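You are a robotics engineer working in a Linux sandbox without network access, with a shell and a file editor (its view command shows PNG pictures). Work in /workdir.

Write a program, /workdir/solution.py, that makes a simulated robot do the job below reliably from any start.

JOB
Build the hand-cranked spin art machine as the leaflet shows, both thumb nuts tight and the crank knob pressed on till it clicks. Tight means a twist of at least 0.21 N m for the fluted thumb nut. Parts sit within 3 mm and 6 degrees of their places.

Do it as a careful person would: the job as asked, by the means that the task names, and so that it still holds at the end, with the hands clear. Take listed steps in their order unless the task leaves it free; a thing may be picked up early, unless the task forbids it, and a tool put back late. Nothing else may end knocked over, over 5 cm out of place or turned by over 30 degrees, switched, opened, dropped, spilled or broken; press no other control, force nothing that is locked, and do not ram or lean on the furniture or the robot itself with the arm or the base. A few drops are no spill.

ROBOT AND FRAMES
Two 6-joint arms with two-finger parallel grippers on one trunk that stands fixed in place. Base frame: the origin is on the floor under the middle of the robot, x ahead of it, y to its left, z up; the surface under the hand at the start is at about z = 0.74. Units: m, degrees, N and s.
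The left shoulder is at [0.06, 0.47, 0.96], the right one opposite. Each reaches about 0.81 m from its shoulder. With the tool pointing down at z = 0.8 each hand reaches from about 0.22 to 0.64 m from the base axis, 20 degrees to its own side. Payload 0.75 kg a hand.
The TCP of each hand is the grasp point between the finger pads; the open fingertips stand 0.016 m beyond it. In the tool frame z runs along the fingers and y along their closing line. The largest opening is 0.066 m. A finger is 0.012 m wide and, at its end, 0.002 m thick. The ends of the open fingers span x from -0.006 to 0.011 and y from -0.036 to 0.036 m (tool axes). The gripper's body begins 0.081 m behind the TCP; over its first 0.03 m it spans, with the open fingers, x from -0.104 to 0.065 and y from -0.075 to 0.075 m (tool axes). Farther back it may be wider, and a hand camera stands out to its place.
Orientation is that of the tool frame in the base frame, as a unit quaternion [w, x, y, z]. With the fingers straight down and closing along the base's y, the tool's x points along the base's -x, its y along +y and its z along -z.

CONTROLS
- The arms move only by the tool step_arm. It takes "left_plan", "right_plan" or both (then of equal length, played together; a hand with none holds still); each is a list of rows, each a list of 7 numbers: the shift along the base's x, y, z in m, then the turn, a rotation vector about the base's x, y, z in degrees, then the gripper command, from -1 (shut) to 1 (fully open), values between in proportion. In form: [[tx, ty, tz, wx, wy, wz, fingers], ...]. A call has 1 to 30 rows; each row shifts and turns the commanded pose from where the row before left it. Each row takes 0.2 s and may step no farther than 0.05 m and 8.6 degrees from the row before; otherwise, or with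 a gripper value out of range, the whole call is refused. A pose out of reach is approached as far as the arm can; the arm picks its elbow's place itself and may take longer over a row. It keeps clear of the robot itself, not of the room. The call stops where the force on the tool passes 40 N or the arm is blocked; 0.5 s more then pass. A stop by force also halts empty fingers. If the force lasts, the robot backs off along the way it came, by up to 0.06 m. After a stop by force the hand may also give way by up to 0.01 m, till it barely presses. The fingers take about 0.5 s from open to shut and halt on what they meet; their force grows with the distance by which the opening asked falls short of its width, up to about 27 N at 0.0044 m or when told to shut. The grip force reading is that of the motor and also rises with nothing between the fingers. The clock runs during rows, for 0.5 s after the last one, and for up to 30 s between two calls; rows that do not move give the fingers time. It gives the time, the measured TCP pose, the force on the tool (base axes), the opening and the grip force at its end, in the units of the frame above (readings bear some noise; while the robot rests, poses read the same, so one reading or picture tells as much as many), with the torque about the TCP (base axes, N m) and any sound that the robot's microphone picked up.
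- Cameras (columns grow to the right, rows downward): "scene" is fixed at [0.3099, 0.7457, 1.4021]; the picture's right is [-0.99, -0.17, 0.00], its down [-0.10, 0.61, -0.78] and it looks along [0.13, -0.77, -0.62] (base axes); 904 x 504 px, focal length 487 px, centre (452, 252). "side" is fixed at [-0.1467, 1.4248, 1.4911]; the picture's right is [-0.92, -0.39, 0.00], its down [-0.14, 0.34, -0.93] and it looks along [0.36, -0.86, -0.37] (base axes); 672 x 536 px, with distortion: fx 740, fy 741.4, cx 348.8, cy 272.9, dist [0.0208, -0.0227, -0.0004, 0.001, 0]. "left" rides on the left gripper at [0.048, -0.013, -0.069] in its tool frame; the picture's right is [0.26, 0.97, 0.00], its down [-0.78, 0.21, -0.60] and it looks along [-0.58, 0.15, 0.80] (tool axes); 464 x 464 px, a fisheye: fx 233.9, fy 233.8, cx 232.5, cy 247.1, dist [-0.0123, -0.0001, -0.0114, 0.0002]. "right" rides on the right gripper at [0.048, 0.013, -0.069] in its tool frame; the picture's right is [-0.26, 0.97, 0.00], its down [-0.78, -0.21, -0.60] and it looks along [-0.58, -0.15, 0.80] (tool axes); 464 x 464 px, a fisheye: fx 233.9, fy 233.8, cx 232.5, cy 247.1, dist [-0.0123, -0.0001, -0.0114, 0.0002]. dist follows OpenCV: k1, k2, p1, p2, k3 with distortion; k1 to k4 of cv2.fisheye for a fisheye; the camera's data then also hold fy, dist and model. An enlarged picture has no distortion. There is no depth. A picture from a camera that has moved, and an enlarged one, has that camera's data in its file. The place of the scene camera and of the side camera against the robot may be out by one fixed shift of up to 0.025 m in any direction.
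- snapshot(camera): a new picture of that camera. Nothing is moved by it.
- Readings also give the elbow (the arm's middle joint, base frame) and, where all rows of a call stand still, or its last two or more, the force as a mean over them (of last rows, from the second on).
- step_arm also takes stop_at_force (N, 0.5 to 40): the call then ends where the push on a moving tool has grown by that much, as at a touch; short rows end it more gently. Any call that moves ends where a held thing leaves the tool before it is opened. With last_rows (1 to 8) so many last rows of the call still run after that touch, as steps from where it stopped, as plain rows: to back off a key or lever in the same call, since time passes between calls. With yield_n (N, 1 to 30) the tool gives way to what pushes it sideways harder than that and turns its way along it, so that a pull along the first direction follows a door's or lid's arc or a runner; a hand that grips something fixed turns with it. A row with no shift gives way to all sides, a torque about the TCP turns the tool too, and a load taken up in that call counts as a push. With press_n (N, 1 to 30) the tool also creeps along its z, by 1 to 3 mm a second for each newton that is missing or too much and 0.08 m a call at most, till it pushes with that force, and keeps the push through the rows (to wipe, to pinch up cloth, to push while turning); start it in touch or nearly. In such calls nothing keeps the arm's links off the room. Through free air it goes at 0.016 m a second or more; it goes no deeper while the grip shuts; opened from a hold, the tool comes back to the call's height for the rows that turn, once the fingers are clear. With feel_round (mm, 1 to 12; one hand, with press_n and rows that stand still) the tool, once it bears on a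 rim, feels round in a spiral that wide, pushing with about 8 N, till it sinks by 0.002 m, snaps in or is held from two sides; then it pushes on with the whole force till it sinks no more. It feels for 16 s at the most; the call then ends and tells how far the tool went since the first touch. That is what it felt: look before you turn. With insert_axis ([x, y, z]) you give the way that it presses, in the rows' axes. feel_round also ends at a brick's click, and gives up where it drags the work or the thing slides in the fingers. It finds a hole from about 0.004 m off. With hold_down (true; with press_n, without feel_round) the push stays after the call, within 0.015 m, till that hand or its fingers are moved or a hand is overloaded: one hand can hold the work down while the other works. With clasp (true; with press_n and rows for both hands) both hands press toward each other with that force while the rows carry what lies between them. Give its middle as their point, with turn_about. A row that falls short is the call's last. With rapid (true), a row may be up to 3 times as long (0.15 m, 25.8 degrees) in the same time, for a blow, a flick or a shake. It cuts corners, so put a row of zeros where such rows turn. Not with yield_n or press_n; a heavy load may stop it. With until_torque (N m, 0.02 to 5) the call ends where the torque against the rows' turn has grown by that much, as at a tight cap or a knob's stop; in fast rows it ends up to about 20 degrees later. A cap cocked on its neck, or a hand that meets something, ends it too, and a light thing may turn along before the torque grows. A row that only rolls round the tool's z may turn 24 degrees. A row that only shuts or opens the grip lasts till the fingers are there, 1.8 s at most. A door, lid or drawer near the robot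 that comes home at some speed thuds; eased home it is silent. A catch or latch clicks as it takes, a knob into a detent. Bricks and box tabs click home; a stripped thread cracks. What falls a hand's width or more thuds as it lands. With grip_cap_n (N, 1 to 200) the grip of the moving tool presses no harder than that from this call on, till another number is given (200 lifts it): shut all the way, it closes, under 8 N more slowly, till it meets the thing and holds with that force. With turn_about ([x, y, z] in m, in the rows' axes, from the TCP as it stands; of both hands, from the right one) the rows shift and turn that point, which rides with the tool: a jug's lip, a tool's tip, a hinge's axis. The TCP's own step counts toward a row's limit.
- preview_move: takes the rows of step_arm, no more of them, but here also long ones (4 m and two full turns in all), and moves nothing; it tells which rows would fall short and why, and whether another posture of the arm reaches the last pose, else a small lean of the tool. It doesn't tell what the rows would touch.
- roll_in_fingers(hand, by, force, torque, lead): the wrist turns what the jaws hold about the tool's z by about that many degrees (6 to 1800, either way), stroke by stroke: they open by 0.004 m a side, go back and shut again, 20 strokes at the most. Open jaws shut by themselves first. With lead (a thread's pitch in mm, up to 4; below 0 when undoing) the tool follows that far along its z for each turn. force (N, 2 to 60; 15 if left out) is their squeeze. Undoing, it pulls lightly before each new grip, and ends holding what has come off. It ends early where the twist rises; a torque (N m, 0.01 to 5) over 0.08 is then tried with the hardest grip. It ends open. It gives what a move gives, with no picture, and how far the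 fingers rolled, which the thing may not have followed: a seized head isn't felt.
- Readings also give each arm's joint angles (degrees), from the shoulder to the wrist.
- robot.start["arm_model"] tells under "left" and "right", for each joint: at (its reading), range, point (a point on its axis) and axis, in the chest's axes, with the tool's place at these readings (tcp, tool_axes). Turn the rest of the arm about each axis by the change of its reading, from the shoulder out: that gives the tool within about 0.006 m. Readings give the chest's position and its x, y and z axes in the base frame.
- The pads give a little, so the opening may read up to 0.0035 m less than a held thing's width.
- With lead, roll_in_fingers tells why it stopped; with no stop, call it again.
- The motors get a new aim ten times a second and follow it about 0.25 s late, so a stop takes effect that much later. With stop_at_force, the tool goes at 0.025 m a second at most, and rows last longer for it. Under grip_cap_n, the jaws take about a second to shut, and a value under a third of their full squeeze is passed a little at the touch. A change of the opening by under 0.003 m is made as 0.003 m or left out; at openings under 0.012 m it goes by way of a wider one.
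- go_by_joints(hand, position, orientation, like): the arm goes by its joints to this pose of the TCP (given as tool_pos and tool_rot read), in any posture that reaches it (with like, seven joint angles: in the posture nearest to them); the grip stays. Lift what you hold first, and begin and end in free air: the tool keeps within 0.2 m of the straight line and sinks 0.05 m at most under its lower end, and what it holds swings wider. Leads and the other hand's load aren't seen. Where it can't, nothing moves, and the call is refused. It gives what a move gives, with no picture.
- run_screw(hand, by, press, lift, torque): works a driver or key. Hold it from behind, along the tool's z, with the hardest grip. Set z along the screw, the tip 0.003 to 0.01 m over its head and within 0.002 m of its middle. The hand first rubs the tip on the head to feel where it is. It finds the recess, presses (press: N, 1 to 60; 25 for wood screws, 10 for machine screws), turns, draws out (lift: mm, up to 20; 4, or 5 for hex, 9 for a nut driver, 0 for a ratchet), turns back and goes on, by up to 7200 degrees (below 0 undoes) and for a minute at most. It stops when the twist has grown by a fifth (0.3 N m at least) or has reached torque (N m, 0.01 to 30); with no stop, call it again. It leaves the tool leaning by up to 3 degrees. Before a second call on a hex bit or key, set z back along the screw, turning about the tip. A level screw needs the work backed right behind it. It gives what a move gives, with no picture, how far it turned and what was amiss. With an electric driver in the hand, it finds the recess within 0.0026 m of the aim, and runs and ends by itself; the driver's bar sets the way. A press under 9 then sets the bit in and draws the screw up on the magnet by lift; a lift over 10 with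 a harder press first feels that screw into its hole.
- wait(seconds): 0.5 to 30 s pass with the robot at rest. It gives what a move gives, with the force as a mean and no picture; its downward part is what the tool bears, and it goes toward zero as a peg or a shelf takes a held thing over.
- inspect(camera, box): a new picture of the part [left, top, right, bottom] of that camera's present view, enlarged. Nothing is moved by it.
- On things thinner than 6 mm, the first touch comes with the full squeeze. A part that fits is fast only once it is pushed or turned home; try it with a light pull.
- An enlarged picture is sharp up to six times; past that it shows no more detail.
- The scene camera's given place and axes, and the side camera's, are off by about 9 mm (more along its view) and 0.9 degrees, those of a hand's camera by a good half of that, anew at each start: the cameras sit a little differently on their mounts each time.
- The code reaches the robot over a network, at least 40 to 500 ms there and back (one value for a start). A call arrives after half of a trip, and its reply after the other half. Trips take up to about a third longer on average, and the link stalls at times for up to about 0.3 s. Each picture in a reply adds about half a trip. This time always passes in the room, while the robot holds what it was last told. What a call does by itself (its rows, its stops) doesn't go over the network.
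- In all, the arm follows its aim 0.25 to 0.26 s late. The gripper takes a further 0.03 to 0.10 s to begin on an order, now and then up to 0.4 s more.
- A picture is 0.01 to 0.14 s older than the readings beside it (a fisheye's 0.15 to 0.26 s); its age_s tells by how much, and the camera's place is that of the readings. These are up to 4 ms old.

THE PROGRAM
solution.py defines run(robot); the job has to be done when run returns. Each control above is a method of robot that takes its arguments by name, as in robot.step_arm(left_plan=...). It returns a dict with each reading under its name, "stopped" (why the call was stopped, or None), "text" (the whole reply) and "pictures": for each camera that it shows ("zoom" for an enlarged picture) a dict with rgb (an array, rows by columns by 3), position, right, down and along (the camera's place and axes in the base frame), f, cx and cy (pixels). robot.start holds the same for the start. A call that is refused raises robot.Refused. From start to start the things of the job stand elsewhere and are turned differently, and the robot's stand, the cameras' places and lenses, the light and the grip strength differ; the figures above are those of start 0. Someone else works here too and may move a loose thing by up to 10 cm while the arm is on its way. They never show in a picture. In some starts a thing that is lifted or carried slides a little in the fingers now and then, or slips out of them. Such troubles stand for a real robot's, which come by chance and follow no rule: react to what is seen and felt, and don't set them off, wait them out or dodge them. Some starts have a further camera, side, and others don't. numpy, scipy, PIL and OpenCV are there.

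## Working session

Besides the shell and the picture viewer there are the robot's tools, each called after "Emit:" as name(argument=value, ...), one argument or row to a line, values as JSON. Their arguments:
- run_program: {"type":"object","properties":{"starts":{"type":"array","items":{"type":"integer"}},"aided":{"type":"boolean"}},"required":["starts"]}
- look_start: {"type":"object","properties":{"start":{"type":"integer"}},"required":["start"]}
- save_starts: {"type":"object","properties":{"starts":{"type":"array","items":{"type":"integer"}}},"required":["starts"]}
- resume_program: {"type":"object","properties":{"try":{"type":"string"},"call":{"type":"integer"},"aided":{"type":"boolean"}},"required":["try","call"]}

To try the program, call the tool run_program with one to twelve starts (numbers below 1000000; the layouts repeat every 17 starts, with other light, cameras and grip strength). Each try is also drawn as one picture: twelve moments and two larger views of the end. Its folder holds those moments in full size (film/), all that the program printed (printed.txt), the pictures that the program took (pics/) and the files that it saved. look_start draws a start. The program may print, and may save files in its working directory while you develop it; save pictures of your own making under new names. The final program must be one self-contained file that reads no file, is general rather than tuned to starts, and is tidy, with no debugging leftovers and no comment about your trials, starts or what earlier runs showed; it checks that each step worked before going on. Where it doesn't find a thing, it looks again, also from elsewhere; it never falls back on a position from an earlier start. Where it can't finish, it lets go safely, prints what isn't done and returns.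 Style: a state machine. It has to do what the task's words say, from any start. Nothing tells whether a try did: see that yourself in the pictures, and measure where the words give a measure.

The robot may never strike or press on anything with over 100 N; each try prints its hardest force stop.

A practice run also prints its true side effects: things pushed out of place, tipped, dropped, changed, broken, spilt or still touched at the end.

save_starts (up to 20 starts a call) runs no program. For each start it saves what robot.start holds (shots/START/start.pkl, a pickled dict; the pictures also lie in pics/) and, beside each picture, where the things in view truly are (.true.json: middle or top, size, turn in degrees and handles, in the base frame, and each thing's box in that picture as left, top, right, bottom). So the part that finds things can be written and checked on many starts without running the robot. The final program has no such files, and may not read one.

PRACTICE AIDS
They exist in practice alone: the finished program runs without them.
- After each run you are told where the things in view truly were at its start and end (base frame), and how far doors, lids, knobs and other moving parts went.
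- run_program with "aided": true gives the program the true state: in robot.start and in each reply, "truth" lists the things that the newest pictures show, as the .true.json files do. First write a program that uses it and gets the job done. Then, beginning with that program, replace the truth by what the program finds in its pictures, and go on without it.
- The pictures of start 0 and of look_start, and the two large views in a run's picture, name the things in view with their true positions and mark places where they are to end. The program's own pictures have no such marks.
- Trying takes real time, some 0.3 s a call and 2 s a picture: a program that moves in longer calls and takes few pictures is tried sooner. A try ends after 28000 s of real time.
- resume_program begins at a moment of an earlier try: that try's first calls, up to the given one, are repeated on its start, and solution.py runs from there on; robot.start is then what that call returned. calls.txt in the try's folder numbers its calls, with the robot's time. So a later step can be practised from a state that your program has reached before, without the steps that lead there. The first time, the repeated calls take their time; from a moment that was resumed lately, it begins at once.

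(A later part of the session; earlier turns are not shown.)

```bash
cd /workdir; ls -la . src dev runs | head -120; wc -l src/*.py dev/*.py
```

```text
.:
total 40
drwxr-xr-x  8 agent agent 4096 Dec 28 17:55 .
drwxr-xr-x 22 root  root  4096 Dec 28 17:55 ..
drwxr-xr-x  3 agent agent 4096 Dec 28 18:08 dev
drwxr-xr-x  2 agent agent 4096 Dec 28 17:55 pics
drwxr-xr-x 14 agent agent 4096 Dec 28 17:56 runs
drwxr-xr-x 19 agent agent 4096 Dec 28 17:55 shots
-rw-r--r--  1 agent agent 3749 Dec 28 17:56 solution.py
drwxr-xr-x  3 agent agent 4096 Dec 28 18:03 src
drwxr-xr-x  3 agent agent 4096 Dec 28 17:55 start0

dev:
total 5360
drwxr-xr-x 3 agent agent    4096 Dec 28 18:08 .
drwxr-xr-x 8 agent agent    4096 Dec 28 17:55 ..
-rw-r--r-- 1 agent agent   76697 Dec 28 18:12 W.pkl
drwxr-xr-x 2 agent agent    4096 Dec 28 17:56 __pycache__
-rw-r--r-- 1 agent agent    2849 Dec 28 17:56 arm0.py
-rw-r--r-- 1 agent agent    3946 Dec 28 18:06 bundle.py
-rw-r--r-- 1 agent agent    1769 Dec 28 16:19 kin_test.py
-rw-r--r-- 1 agent agent    2246 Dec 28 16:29 kin_test2.py
-rw-r--r-- 1 agent agent 3340037 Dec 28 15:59 leaf.png
-rw-r--r-- 1 agent agent     489 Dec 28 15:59 leaf.py
-rw-r--r-- 1 agent agent 1987812 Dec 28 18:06 m.png
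-rw-r--r-- 1 agent agent    3164 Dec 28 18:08 params.json
-rw-r--r-- 1 agent agent    5114 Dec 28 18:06 pshapes.py
-rw-r--r-- 1 agent agent     940 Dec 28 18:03 t1.py
-rw-r--r-- 1 agent agent     574 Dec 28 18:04 t2.py
-rw-r--r-- 1 agent agent    2228 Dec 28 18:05 t3.py
-rw-r--r-- 1 agent agent    1119 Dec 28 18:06 t4.py
-rw-r--r-- 1 agent agent    1906 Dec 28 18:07 t5.py
-rw-r--r-- 1 agent agent    1106 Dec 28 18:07 t6.py
-rw-r--r-- 1 agent agent    1644 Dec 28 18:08 t7.py
-rw-r--r-- 1 agent agent    1260 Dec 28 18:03 viz.py

runs:
total 56
drwxr-xr-x 14 agent agent 4096 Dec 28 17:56 .
drwxr-xr-x  8 agent agent 4096 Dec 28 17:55 ..
drwxr-xr-x  2 agent agent 4096 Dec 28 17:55 002_start0
drwxr-xr-x  2 agent agent 4096 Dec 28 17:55 003_start0
drwxr-xr-x  2 agent agent 4096 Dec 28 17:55 004_start0
drwxr-xr-x  2 agent agent 4096 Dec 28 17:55 005_start0
drwxr-xr-x  2 agent agent 4096 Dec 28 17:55 006_start1
drwxr-xr-x  2 agent agent 4096 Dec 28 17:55 006_start11
drwxr-xr-x  2 agent agent 4096 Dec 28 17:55 006_start5
drwxr-xr-x  2 agent agent 4096 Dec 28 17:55 007_start5
drwxr-xr-x  5 agent agent 4096 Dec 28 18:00 008_start1
drwxr-xr-x  5 agent agent 4096 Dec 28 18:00 008_start11
drwxr-xr-x  5 agent agent 4096 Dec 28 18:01 008_start5
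drwxr-xr-x  5 agent agent 4096 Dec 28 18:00 008_start9

src:
total 44
drwxr-xr-x 3 agent agent  4096 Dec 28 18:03 .
drwxr-xr-x 8 agent agent  4096 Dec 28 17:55 ..
drwxr-xr-x 2 agent agent  4096 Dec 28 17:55 __pycache__
-rw-r--r-- 1 agent agent  1438 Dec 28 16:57 a_geom.py
-rw-r--r-- 1 agent agent  2607 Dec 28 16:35 b_kin.py
-rw-r--r-- 1 agent agent  7845 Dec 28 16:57 c_solids.py
-rw-r--r-- 1 agent agent 14283 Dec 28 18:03 e_vision.py
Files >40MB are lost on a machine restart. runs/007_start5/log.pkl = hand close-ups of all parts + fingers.
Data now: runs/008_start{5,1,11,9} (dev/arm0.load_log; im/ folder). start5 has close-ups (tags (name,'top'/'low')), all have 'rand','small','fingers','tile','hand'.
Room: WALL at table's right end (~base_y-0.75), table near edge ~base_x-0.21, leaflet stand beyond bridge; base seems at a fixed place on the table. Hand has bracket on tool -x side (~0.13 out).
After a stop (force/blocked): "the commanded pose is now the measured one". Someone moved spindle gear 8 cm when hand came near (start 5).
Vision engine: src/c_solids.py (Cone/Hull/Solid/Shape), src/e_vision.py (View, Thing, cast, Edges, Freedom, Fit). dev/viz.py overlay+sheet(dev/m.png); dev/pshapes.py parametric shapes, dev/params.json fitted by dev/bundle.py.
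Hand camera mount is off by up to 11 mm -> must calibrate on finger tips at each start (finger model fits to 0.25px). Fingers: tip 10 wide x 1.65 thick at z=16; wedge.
   57 src/a_geom.py
   54 src/b_kin.py
  175 src/c_solids.py
  261 src/e_vision.py
   58 dev/arm0.py
   59 dev/bundle.py
   31 dev/kin_test.py
   44 dev/kin_test2.py
   13 dev/leaf.py
   59 dev/pshapes.py
   16 dev/t1.py
   10 dev/t2.py
   43 dev/t3.py
   19 dev/t4.py
   27 dev/t5.py
   16 dev/t6.py
   24 dev/t7.py
   23 dev/viz.py
  989 total
```

```bash
cd /workdir; cat src/a_geom.py src/b_kin.py src/c_solids.py
```

```text
import numpy as np
import cv2
from scipy import ndimage, optimize, spatial


# ---------------------------------------------------------------- geometry

UP = np.array([0.0, 0.0, 1.0])


def unit(v):
    v = np.asarray(v, float)
    return v / max(np.linalg.norm(v), 1e-12)


def rot(vec):
    """Rotation matrix of a rotation vector in radians."""
    return cv2.Rodrigues(np.asarray(vec, float))[0]


def rotvec(R):
    w = np.array([R[2, 1] - R[1, 2], R[0, 2] - R[2, 0], R[1, 0] - R[0, 1]]) / 2
    s, c = np.linalg.norm(w), (np.trace(R[:3, :3]) - 1) / 2
    if c < -0.9:
        return cv2.Rodrigues(np.ascontiguousarray(R[:3, :3]))[0].ravel()
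    return w * (np.arctan2(s, c) / s if s > 1e-12 else 1.0)


def rot_z(degrees):
    return rot([0, 0, np.radians(degrees)])


def pose(R=None, p=(0, 0, 0)):
    T = np.eye(4)
    if R is not None:
        T[:3, :3] = R
    T[:3, 3] = p
    return T


def shift(x=0.0, y=0.0, z=0.0):
    return pose(None, (x, y, z))


def inv(T):
    return pose(T[:3, :3].T, -T[:3, :3].T @ T[:3, 3])


def apply(T, points):
    return np.asarray(points, float) @ T[:3, :3].T + T[:3, 3]


def quat_matrix(q):
    w, x, y, z = unit(q)
    return np.array([[1 - 2 * (y * y + z * z), 2 * (x * y - w * z), 2 * (x * z + w * y)],
                     [2 * (x * y + w * z), 1 - 2 * (x * x + z * z), 2 * (y * z - w * x)],
                     [2 * (x * z - w * y), 2 * (y * z + w * x), 1 - 2 * (x * x + y * y)]])
from a_geom import *


# ---------------------------------------------------------------- arm kinematics

SIDES = {"left": 1.0, "right": -1.0}
ELBOW_OFFSET, UPPER_ARM, FOREARM, HAND = 0.05955, 0.3, 0.3, 0.1998
JOINT_LOW = np.array([-175.0, -104, 2, -175, -105, -175])
JOINT_HIGH = np.array([175.0, 70, 178, 175, 126, 175])


def shoulder(side):
    return np.array([0.06, 0.47 * SIDES[side], 0.96])


def forward(side, q):
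    """Tool pose, joint points and joint axes for six joint angles in degrees."""
    s = SIDES[side]
    offsets = (shoulder(side), (0, 0, 0), (ELBOW_OFFSET, 0, UPPER_ARM), (0, 0, 0), (0, 0, FOREARM), (0, 0, 0))
    local = np.array([(0, 0, -s), (0, 1, 0), (0, 1, 0), (0, 0, -s), (0, 1, 0), (0, 0, -s)], float)
    T, points, axes = np.eye(4), [], []
    for offset, axis, angle in zip(offsets, local, np.radians(q)):
        T = T @ pose(rot(axis * angle), offset)
        points.append(T[:3, 3])
        axes.append(T[:3, :3] @ axis)
    return T @ shift(z=HAND), np.array(points), np.array(axes)


def jacobian(side, q):
    """Tool shift (m) and turn (rad) per degree of each joint."""
    T, points, axes = forward(side, q)
    return np.radians(np.vstack([np.cross(axes, T[:3, 3] - points).T, axes.T]))


def inverse(side, T):
    """Joint angles for one tool pose or a stack of them; a pose out of reach gives a straight elbow."""
    s = SIDES[side]
    R = T[..., :3, :3]
    d = T[..., :3, 3] - HAND * R[..., 2] - shoulder(side)
    yaw, out, high = np.arctan2(d[..., 1], d[..., 0]), np.hypot(d[..., 0], d[..., 1]), d[..., 2]
    upper, crook = np.hypot(ELBOW_OFFSET, UPPER_ARM), np.arctan2(ELBOW_OFFSET, UPPER_ARM)
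    bend = np.arccos(np.clip((out ** 2 + high ** 2 - upper ** 2 - FOREARM ** 2) / (2 * upper * FOREARM), -1, 1))
    first = np.arctan2(out, high) - np.arctan2(FOREARM * np.sin(bend), upper + FOREARM * np.cos(bend))
    cy, sy = np.cos(yaw)[..., None], np.sin(yaw)[..., None]
    cp, sp = np.cos(first + bend)[..., None], np.sin(first + bend)[..., None]
    ahead = cy * R[..., 0, :] + sy * R[..., 1, :]
    x, y, z = cp * ahead - sp * R[..., 2, :], cy * R[..., 1, :] - sy * R[..., 0, :], sp * ahead + cp * R[..., 2, :]
    return np.degrees(np.stack([-s * yaw, first - crook, bend + crook, -s * np.arctan2(y[..., 2], x[..., 2]),
                                np.arccos(np.clip(z[..., 2], -1, 1)), -s * np.arctan2(z[..., 1], -z[..., 0])], -1))


def tool_rotation(heading, lean=0.0):
    """Fingers down and leaning toward the heading, which is also the way that the hand's camera faces."""
    return rot_z(heading) @ rot([0, np.radians(180 - lean), 0])
from b_kin import *


# ---------------------------------------------------------------- solids (sizes are given in mm)

FAR = 1e3


class Cone:
    """A cylinder or truncated cone round an axis parallel to z."""

    def __init__(self, z0, z1, r0, r1=None, at=(0, 0)):
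        r1 = r0 if r1 is None else r1
        self.z0, self.z1, self.r0, self.r1 = z0 / 1e3, z1 / 1e3, r0 / 1e3, r1 / 1e3
        self.at = np.array(at, float) / 1e3
        self.slope = (self.r1 - self.r0) / (self.z1 - self.z0)
        self.centre = np.array([*self.at, (self.z0 + self.z1) / 2])
        self.radius = np.hypot(max(self.r0, self.r1), (self.z1 - self.z0) / 2)

    def span(self, eye, rays):
        """Where each ray enters and leaves."""
        dz = np.where(np.abs(rays[:, 2]) < 1e-9, 1e-9, rays[:, 2])
        ta, tb = (self.z0 - eye[2]) / dz, (self.z1 - eye[2]) / dz
        enter, leave = np.minimum(ta, tb), np.maximum(ta, tb)
        e, r = eye[:2] - self.at, self.r0 + self.slope * (eye[2] - self.z0)
        a = rays[:, 0] ** 2 + rays[:, 1] ** 2 - (self.slope * dz) ** 2
        a = np.where(np.abs(a) < 1e-12, 1e-12, a)
        b = rays[:, :2] @ e - r * self.slope * dz
        disc = b * b - a * (e @ e - r * r)
        root = np.sqrt(np.maximum(disc, 0)) / np.abs(a)
        low, high = -b / a - root, -b / a + root
        steep, widening = a < 0, self.slope * dz > 0
        enter = np.maximum(enter, np.where(steep, np.where(widening, high, -FAR), low))
        leave = np.minimum(leave, np.where(steep, np.where(widening, FAR, low), high))
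        return enter, np.where(disc < 0, -FAR, leave)

    def faces(self, points):
        radial = np.linalg.norm(points[:, :2] - self.at, axis=1)
        side = (radial - self.r0 - self.slope * (points[:, 2] - self.z0)) / np.hypot(1, self.slope)
        return np.stack([self.z0 - points[:, 2], points[:, 2] - self.z1, side], 1)

    def normal(self, points):
        face = np.argmax(self.faces(points), 1)[:, None]
        out = points[:, :2] - self.at
        out = out / np.maximum(np.linalg.norm(out, axis=1, keepdims=True), 1e-9)
        side = np.c_[out, np.full(len(out), -self.slope)] / np.hypot(1, self.slope)
        return np.where(face == 0, -UP, np.where(face == 1, UP, side))

    def outline(self, eye, step):
        """Points on the rims and, seen from the eye, on the flanks, each with the edge's direction."""
        found = []
        for z, r in ((self.z0, self.r0), (self.z1, self.r1)):
            a = np.linspace(0, 2 * np.pi, max(int(2 * np.pi * r / step), 6), endpoint=False)
            c, s = np.cos(a), np.sin(a)
            found.append(np.c_[self.at[0] + r * c, self.at[1] + r * s, 0 * a + z, -s, c, 0 * a])
        e, r = eye[:2] - self.at, self.r0 + self.slope * (eye[2] - self.z0)
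        if abs(r) < np.linalg.norm(e):
            for sign in (-1, 1):
                a = np.arctan2(e[1], e[0]) + sign * np.arccos(r / np.linalg.norm(e))
                out = np.array([np.cos(a), np.sin(a)])
                found.append(line_points([*self.at + self.r0 * out, self.z0], [*self.at + self.r1 * out, self.z1], step))
        return found


class Hull:
    """The convex hull of some corners."""

    def __init__(self, corners):
        self.corners = np.array(corners, float) / 1e3
        hull = spatial.ConvexHull(self.corners)
        self.planes = hull.equations[np.unique(hull.equations.round(6), axis=0, return_index=True)[1]]
        on = np.abs(self.faces(self.corners)) < 1e-7
        self.edges = [(i, j) for i in range(len(on)) for j in range(i) if (on[i] & on[j]).sum() >= 2]
        self.centre = (self.corners.min(0) + self.corners.max(0)) / 2
        self.radius = np.linalg.norm(self.corners - self.centre, axis=1).max()

    def span(self, eye, rays):
        toward = rays @ self.planes[:, :3].T
        toward = np.where(np.abs(toward) < 1e-9, 1e-9, toward)
        t = -self.faces(eye[None]) / toward
        return np.where(toward < 0, t, -FAR).max(1), np.where(toward > 0, t, FAR).min(1)

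    def faces(self, points):
        return points @ self.planes[:, :3].T + self.planes[:, 3]

    def normal(self, points):
        return self.planes[np.argmax(self.faces(points), 1), :3]

    def outline(self, eye, step):
        return [line_points(self.corners[i], self.corners[j], step) for i, j in self.edges]


def line_points(a, b, step):
    a, b = np.asarray(a, float), np.asarray(b, float)
    n = int(round(np.linalg.norm(b - a) / step))
    along = ((np.arange(n) + 0.5) / max(n, 1))[:, None]
    return np.c_[a + along * (b - a), np.tile(unit(b - a), (n, 1))]


def block(z0, z1, length, width, at=(0, 0), taper=0.0):
    return Hull([(at[0] + sx * (length / 2 - less), at[1] + sy * (width / 2 - less), z)
                 for z, less in ((z0, 0), (z1, taper)) for sx in (-1, 1) for sy in (-1, 1)])


class Solid:
    """A convex body of one colour with convex holes. Without a colour it only hides what lies behind it."""

    def __init__(self, colour, body, *holes):
        self.colour, self.body, self.holes = colour, body, holes

    def hit(self, eye, rays):
        """Which rays meet it, how far off, and the surface normals there."""
        enter, leave = self.body.span(eye, rays)
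        met = np.flatnonzero((enter < leave) & (leave > 0))
        t, leave, rays = enter[met], leave[met], rays[met]
        wall = np.full(len(met), -1)
        spans = [hole.span(eye, rays) for hole in self.holes]
        for _ in range(min(len(spans), 2)):
            for k, (a, b) in enumerate(spans):
                through = (a <= t + 1e-7) & (t < b)
                t, wall = np.where(through, b, t), np.where(through, k, wall)
        keep = t < leave - 1e-7
        met, t, wall = met[keep], t[keep], wall[keep]
        points = eye + t[:, None] * rays[keep]
        normals = self.body.normal(points)
        for k, hole in enumerate(self.holes):
            normals[wall == k] = -hole.normal(points[wall == k])
        return met, t, normals

    def distance(self, points):
        """A lower bound of the distance from it; below zero inside."""
        d = self.body.faces(points).max(1)
        for hole in self.holes:
            d = np.maximum(d, -hole.faces(points)[:, 2:].max(1) if isinstance(hole, Cone) else -hole.faces(points).max(1))
        return d


class Shape:
    def __init__(self, solids):
        self.solids = solids
        self.points = self.outline(UP, 0.006)[:, :3]
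        self.low, self.high = self.points.min(0), self.points.max(0)
        self.centre = (self.low + self.high) / 2
        self.radius = np.linalg.norm(self.points - self.centre, axis=1).max() + 0.003

    def outline(self, eye, step):
        return np.vstack([edge for solid in self.solids for body in (solid.body, *solid.holes)
                          for edge in body.outline(eye, step)])

    def distance(self, points):
        return np.min([solid.distance(points) for solid in self.solids], 0)


def turned(colour, profile, bore=(), at=(0, 0)):
    """Solids of a turned part from its outer profile and its bore's, both as (z, r) from the bottom up."""
    def cones(points):
        return [Cone(z0, z1, r0, r1, at) for (z0, r0), (z1, r1) in zip(points, points[1:]) if z1 > z0]
    holes = cones(bore)
    solids = []
    for body in cones(profile):
        cut = []
        for hole in holes:
            z0, z1 = max(hole.z0, body.z0), min(hole.z1, body.z1)
            if z1 > z0:
                r0, r1 = (hole.r0 + hole.slope * (z - hole.z0) for z in (z0, z1))
                cut.append(Cone(z0 * 1e3, z1 * 1e3, r0 * 1e3, r1 * 1e3, at))
        solids.append(Solid(colour, body, *cut))
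    return solids


def near_sphere(eye, rays, centre, radius):
    to = centre - eye
    if to @ to <= radius * radius:
        return np.arange(len(rays))
    return np.flatnonzero(rays @ to >= np.sqrt(to @ to - radius * radius))
```

```bash
cd /workdir; cat src/e_vision.py
```

```text
from c_solids import *


# ---------------------------------------------------------------- fitting shapes to the edges in pictures

TABLE_Z = 0.74
WHITE = np.array([1.04, 1.0, 0.89], np.float32)
HUES = {"orange": (25, 11), "yellow": (54, 11), "brass": (42, 14), "green": (135, 20), "teal": (175, 14),
        "blue": (213, 16), "purple": (275, 20), "pink": (338, 12), "red": (357, 10)}
GREYS = {"table": 1.0, "white": 1.3, "slate": 0.42, "black": 0.27, "steel": 0.7}
COLOURS = [None, *GREYS, *HUES]
SHADE = np.array([0.0, *GREYS.values(), *[0.0] * len(HUES)])


def hue_sat_value(rgb):
    hsv = cv2.cvtColor((rgb / WHITE).astype(np.float32).reshape(-1, 1, 3), cv2.COLOR_RGB2HSV).reshape(rgb.shape)
    return hsv[..., 0], hsv[..., 1] * hsv[..., 2] / (hsv[..., 2] + 12), hsv[..., 2]


def likeness(colour, hue, sat):
    """How well hues and saturations suit a colour, from 0 to 1."""
    if colour in HUES:
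        middle, width = HUES[colour]
        off = np.abs((hue - middle + 180) % 360 - 180) / width
        return np.clip(2 - off, 0, 1) * np.clip((sat - 0.17) / 0.2, 0, 1)
    return np.clip((0.55 - sat) / 0.25, 0, 1)


class View:
    """One picture with its lens."""

    def __init__(self, picture):
        self.rgb = np.asarray(picture["rgb"], np.float32)
        self.size = np.array(self.rgb.shape[1::-1])
        self.f = np.array([picture["f"], picture.get("fy", picture["f"])])
        self.middle = np.array([picture["cx"], picture["cy"]]) - 0.5
        u, _, vt = np.linalg.svd(np.array([picture["right"], picture["down"], picture["along"]]).T)
        self.given = pose(u @ vt, picture["position"])
        self.fisheye = picture.get("model") == "fisheye"
        self.angles = np.linspace(0, 1.45, 3000)
        if self.fisheye:
            self.radii = self.angles * np.polyval([*picture["dist"][::-1], 1], self.angles ** 2)

    def project(self, points):
        if not self.fisheye:
            return points[:, :2] / np.maximum(points[:, 2:], 1e-4) * self.f + self.middle
        off = np.maximum(np.linalg.norm(points[:, :2], axis=1), 1e-9)
        radius = np.interp(np.arctan2(off, points[:, 2]), self.angles, self.radii)
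        return points[:, :2] * (radius / off)[:, None] * self.f + self.middle

    def rays(self, pixels):
        flat = (np.asarray(pixels, float) - self.middle) / self.f
        radius = np.maximum(np.linalg.norm(flat, axis=1), 1e-9)
        angle = np.interp(radius, self.radii, self.angles) if self.fisheye else np.arctan(radius)
        return np.c_[flat * (np.sin(angle) / radius)[:, None], np.cos(angle)]

    def shows(self, pixels, margin=3.0):
        inside = ((pixels >= margin) & (pixels <= self.size - 1 - margin)).all(1)
        if self.fisheye:
            inside &= np.linalg.norm(pixels - self.middle, axis=1) < 1.05 * self.f[0] - margin
        return inside

    def sample(self, pixels):
        return cv2.remap(self.rgb, pixels.astype(np.float32), None, cv2.INTER_CUBIC, borderMode=cv2.BORDER_REPLICATE)


class Thing:
    def __init__(self, name, shape, at=None):
        self.name, self.shape, self.pose = name, shape, at


def cast(things, eye, rays):
    """For rays from the eye: the distance, colour number, normal and index of the thing that each meets first."""
    down = rays[:, 2] < -1e-3
    depth = np.where(down, (TABLE_Z - 0.0005 - eye[2]) / np.minimum(rays[:, 2], -1e-3), FAR)
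    colour, normal, owner = down.astype(int), np.tile(UP, (len(rays), 1)), np.full(len(rays), -1)
    for k, thing in enumerate(things):
        R = thing.pose[:3, :3]
        near = near_sphere(eye, rays, apply(thing.pose, thing.shape.centre), thing.shape.radius)
        if not len(near):
            continue
        local_eye, local = (eye - thing.pose[:3, 3]) @ R, rays[near] @ R
        for solid in thing.shape.solids:
            close = near_sphere(local_eye, local, solid.body.centre, solid.body.radius)
            if not len(close):
                continue
            met, t, normals = solid.hit(local_eye, local[close])
            index = near[close[met]]
            first = t < depth[index]
            index = index[first]
            depth[index], normal[index], owner[index] = t[first], normals[first] @ R.T, k
            colour[index] = COLOURS.index(solid.colour)
    return depth, colour, normal, owner


class Edges:
    """Points on the edges of some things that a view should show, with the colours on both sides."""

    def __init__(self, view, camera, subjects, things, spacing=5.0, most=260):
        self.view = view
        eye, back = camera[:3, 3], inv(camera)
        found = [np.zeros((0, 7))]
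        for k, thing in enumerate(subjects):
            local_eye = apply(inv(thing.pose), eye)
            away = np.linalg.norm(thing.shape.centre - local_eye)
            step = max(spacing * away / view.f[0], thing.shape.radius / 50)
            outline = thing.shape.outline(local_eye, step)
            found.append(np.c_[apply(thing.pose, outline[:, :3]), outline[:, 3:] @ thing.pose[:3, :3].T,
                               np.full(len(outline), k)])
        found = np.vstack(found)
        seen = apply(back, found[:, :3])
        found = found[view.shows(view.project(seen)) & (seen[:, 2] > 0.01)]
        to = found[:, :3] - eye
        away = np.linalg.norm(to, axis=1)
        found = found[cast(things, eye, to / away[:, None])[0] > away - 2e-4]
        pixels = view.project(apply(back, found[:, :3]))
        along = view.project(apply(back, found[:, :3] + 1e-4 * found[:, 3:6])) - pixels
        across = np.c_[-along[:, 1], along[:, 0]] / np.maximum(np.linalg.norm(along, axis=1), 1e-9)[:, None]
        probes = np.vstack([pixels + offset * across for offset in (-2.5, -0.1, 0.1, 2.5)])
        depth, colour, normal, _ = (x.reshape(4, len(found), *x.shape[1:])
                                    for x in cast(things, eye, view.rays(probes) @ camera[:3, :3].T))
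        bends = (normal[:-1] * normal[1:]).sum(-1)
        jumps = np.abs(np.diff(depth, axis=0)) > 0.004
        plain = (colour[0] == colour[1]) & (colour[2] == colour[3]) & (colour > 0).all(0)
        border = colour[1] != colour[2]
        crease = ~border & ((bends[1] < 0.85) | jumps[1]) & (bends[0] > 0.8) & (bends[2] > 0.8)
        keep = []
        for k in range(len(subjects)):
            own = np.flatnonzero(plain & (border | crease) & (found[:, 6] == k))
            keep.append(own[np.linspace(0, len(own) - 1, min(len(own), most)).astype(int)])
        keep = np.concatenate(keep)
        self.points, self.owner = found[keep, :3], found[keep, 6].astype(int)
        self.pixels, self.across = pixels[keep], across[keep]
        self.before, self.after, self.border = colour[1][keep], colour[2][keep], border[keep]
        moved = [view.project(apply(back, self.points + 1e-5 * axis)) for axis in np.eye(3)]
        self.gain = np.stack([((m - self.pixels) * self.across).sum(1) / 1e-5 for m in moved], 1)

    def search(self, reach):
        """Looks across each edge: self.score tells how well each half-pixel step suits it."""
        steps = np.arange(-2 * int(reach) - 7, 2 * int(reach) + 8) / 2
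        where = self.pixels[:, None] + steps[None, :, None] * self.across[:, None]
        beside = 0.8 * self.across[:, None, ::-1] * [1, -1]
        rgb = np.clip(sum(self.view.sample(where + k * beside) for k in (-1, 0, 1)) / 3, 0, 255)
        change = rgb[:, 2:] - rgb[:, :-2]
        light = change @ np.array([0.3, 0.59, 0.11], np.float32)
        slope = np.sqrt(light ** 2 + 0.15 * ((change - light[..., None]) ** 2).sum(-1))
        left, mid, right = slope[:, 3:-5], slope[:, 4:-4], slope[:, 5:-3]
        hue, sat, value = hue_sat_value(rgb)
        fits = []
        for colours, part in ((self.before, np.s_[1:-9]), (self.after, np.s_[9:-1])):
            fit = np.ones_like(mid)
            for c in np.unique(colours):
                rows = colours == c
                fit[rows] = likeness(COLOURS[c], hue[rows, part], sat[rows, part])
            fits.append(0.04 + 0.96 * fit)
        ratio = np.log((value[:, 9:-1] + 8) / (value[:, 1:-9] + 8))
        wanted = np.sign(SHADE[self.after] - SHADE[self.before]) * ((SHADE[self.after] > 0) & (SHADE[self.before] > 0))
        steel = COLOURS.index("steel")
        wanted = wanted * (self.before != steel) * (self.after != steel)
        order = np.where(wanted[:, None] == 0, 1, np.clip(0.1 + wanted[:, None] * ratio / 0.08, 0.04, 1))
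        floor = np.where(self.border, 0.05, 0.025)[:, None] * value[:, 5:-5] + 1.5
        strength = mid ** 2 / (mid ** 2 + floor ** 2)
        strength = strength * np.minimum(1, (mid / np.maximum(ndimage.maximum_filter1d(mid, 13), 1e-6)) ** 2 * 1.5)
        shown = self.view.shows(where[:, 5:-5].reshape(-1, 2), 2).reshape(mid.shape)
        self.score = (mid >= left) * (mid > right) * shown * strength * fits[0] * fits[1] * order
        self.offset = steps[5:-5] + 0.25 * (left - right) / np.minimum(left - 2 * mid + right, -1e-6)
        self.offset = np.clip(self.offset, steps[5:-5] - 0.3, steps[5:-5] + 0.3)


def spread(mm, degrees):
    """Standard deviations of a pose as a square root of its covariance."""
    return np.diag(np.r_[np.broadcast_to(mm, 3) / 1e3, np.radians(np.broadcast_to(degrees, 3))])


class Freedom:
    """Lets some things, and perhaps the camera, move as one body about a pivot."""

    def __init__(self, root, pivot, things=(), camera=False):
        self.root, self.pivot, self.things, self.camera = root, np.array(pivot, float), list(things), camera
        self.value = np.zeros(root.shape[1])
        self.covariance = root @ root.T

    def columns(self, edges, subjects):
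        moves = np.array([thing in self.things for thing in subjects])[edges.owner].astype(float) - self.camera
        return moves[:, None] * np.c_[edges.gain, np.cross(edges.points - self.pivot, edges.gain)] @ self.root

    def advance(self, step):
        self.value += step
        twist = self.root @ step
        move = shift(*self.pivot + twist[:3]) @ pose(rot(twist[3:])) @ shift(*-self.pivot)
        self.pivot += twist[:3]
        for thing in self.things:
            thing.pose = move @ thing.pose
        return move


def vote(score, J, limit):
    """A coarse search along the directions in which the prediction is least sure. Gives the step and its grain."""
    u, s, vt = np.linalg.svd(J, full_matrices=False)
    sway = s / np.sqrt(len(J))
    count = int(min((sway > 1.0).sum(), 3))
    if count == 0:
        return np.zeros(J.shape[1]), 1.5
    grain = max(1.2, np.prod(5.2 * sway[:count]) ** (1 / count) / (17, 34, 17)[count - 1], *sway[count:count + 1] * 0.7)
    grids = [np.arange(-int(2.6 * w / grain), int(2.6 * w / grain) + 1) * grain / w for w in sway[:count]]
    tries = np.stack(np.meshgrid(*grids), -1).reshape(-1, count)
    tries = tries[(tries ** 2).sum(1) <= 2.9 ** 2]
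    rows = np.linspace(0, len(J) - 1, min(len(J), 300)).astype(int)
    wide = np.minimum(ndimage.gaussian_filter1d(score[rows], 2 * grain, mode="constant") * 5 * grain, 1)
    index = np.rint(2 * tries @ (u[rows, :count] * s[:count]).T + score.shape[1] // 2).astype(int)
    total = wide[np.arange(len(rows)), np.clip(index, 0, score.shape[1] - 1)].mean(1)
    return tries[np.argmax(total - limit * (tries ** 2).sum(1))] @ vt[:count], 1.3 * grain


class Fit:
    """Moves the freedoms till the subjects' edges lie on those of the views, which share one camera pose."""

    def __init__(self, views, camera, subjects, things, freedoms, coarse=True, rounds=3):
        self.camera, self.subjects, self.edges = camera, subjects, []
        self.support = {thing: (0.0, 0) for thing in subjects}
        grain = 1.5
        for turn in range(rounds):
            edges = [e for e in (Edges(view, self.camera, subjects, things) for view in views) if len(e.points)]
            if sum(len(e.points) for e in edges) < 6:
                return
            J = np.vstack([np.hstack([free.columns(e, subjects) for free in freedoms]) for e in edges])
            value = np.concatenate([free.value for free in freedoms])
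            searching = coarse and turn == 0
            reach = np.clip(3 * np.percentile(np.linalg.norm(J, axis=1), 90), 5, 70) if searching else 3 + 2 * grain
            for e in edges:
                e.search(reach)
            score, offset = np.vstack([e.score for e in edges]), np.vstack([e.offset for e in edges])
            step = np.zeros(len(value))
            if searching:
                step, grain = vote(score, J, 0.004)
            best = np.argsort(-score, axis=1)[:, :8]
            score, offset = np.take_along_axis(score, best, 1), np.take_along_axis(offset, best, 1)
            trust = np.concatenate([np.where(e.border, 1.0, 0.5) for e in edges])
            for width in np.geomspace(grain, max(grain / 2.5, 0.6), 8):
                miss = offset - (J @ step)[:, None]
                near = score * np.exp(-0.5 * (miss / width) ** 2)
                weight = near / (near.sum(1, keepdims=True) + 0.15) * trust[:, None] / (1.3 * width) ** 2
                information = J.T @ (J * weight.sum(1)[:, None]) + np.eye(len(step))
                step += np.linalg.solve(information, J.T @ (weight * miss).sum(1) - value - step)
            moved = np.sqrt(np.mean((J @ step) ** 2))
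            grain = max(grain / 2, 1.0, min(moved / 4, 4))
            covariance, start = np.linalg.inv(information), 0
            for free in freedoms:
                part = slice(start, start + len(free.value))
                move = free.advance(step[part])
                free.covariance = free.root @ covariance[part, part] @ free.root.T
                self.camera = move @ self.camera if free.camera else self.camera
                start = part.stop
            miss = offset - (J @ step)[:, None]
            match = np.minimum((score * np.exp(-0.5 * (miss / 1.2) ** 2)).max(1) * 2, 1)
            owner = np.concatenate([e.owner for e in edges])
            self.edges, self.match, self.miss, self.score = edges, match, miss, score
            self.support = {thing: ((match * trust)[owner == k].sum() / max(trust[owner == k].sum(), 1),
                                    int((owner == k).sum())) for k, thing in enumerate(subjects)}
            if moved < 0.4 and not searching:
                return
```

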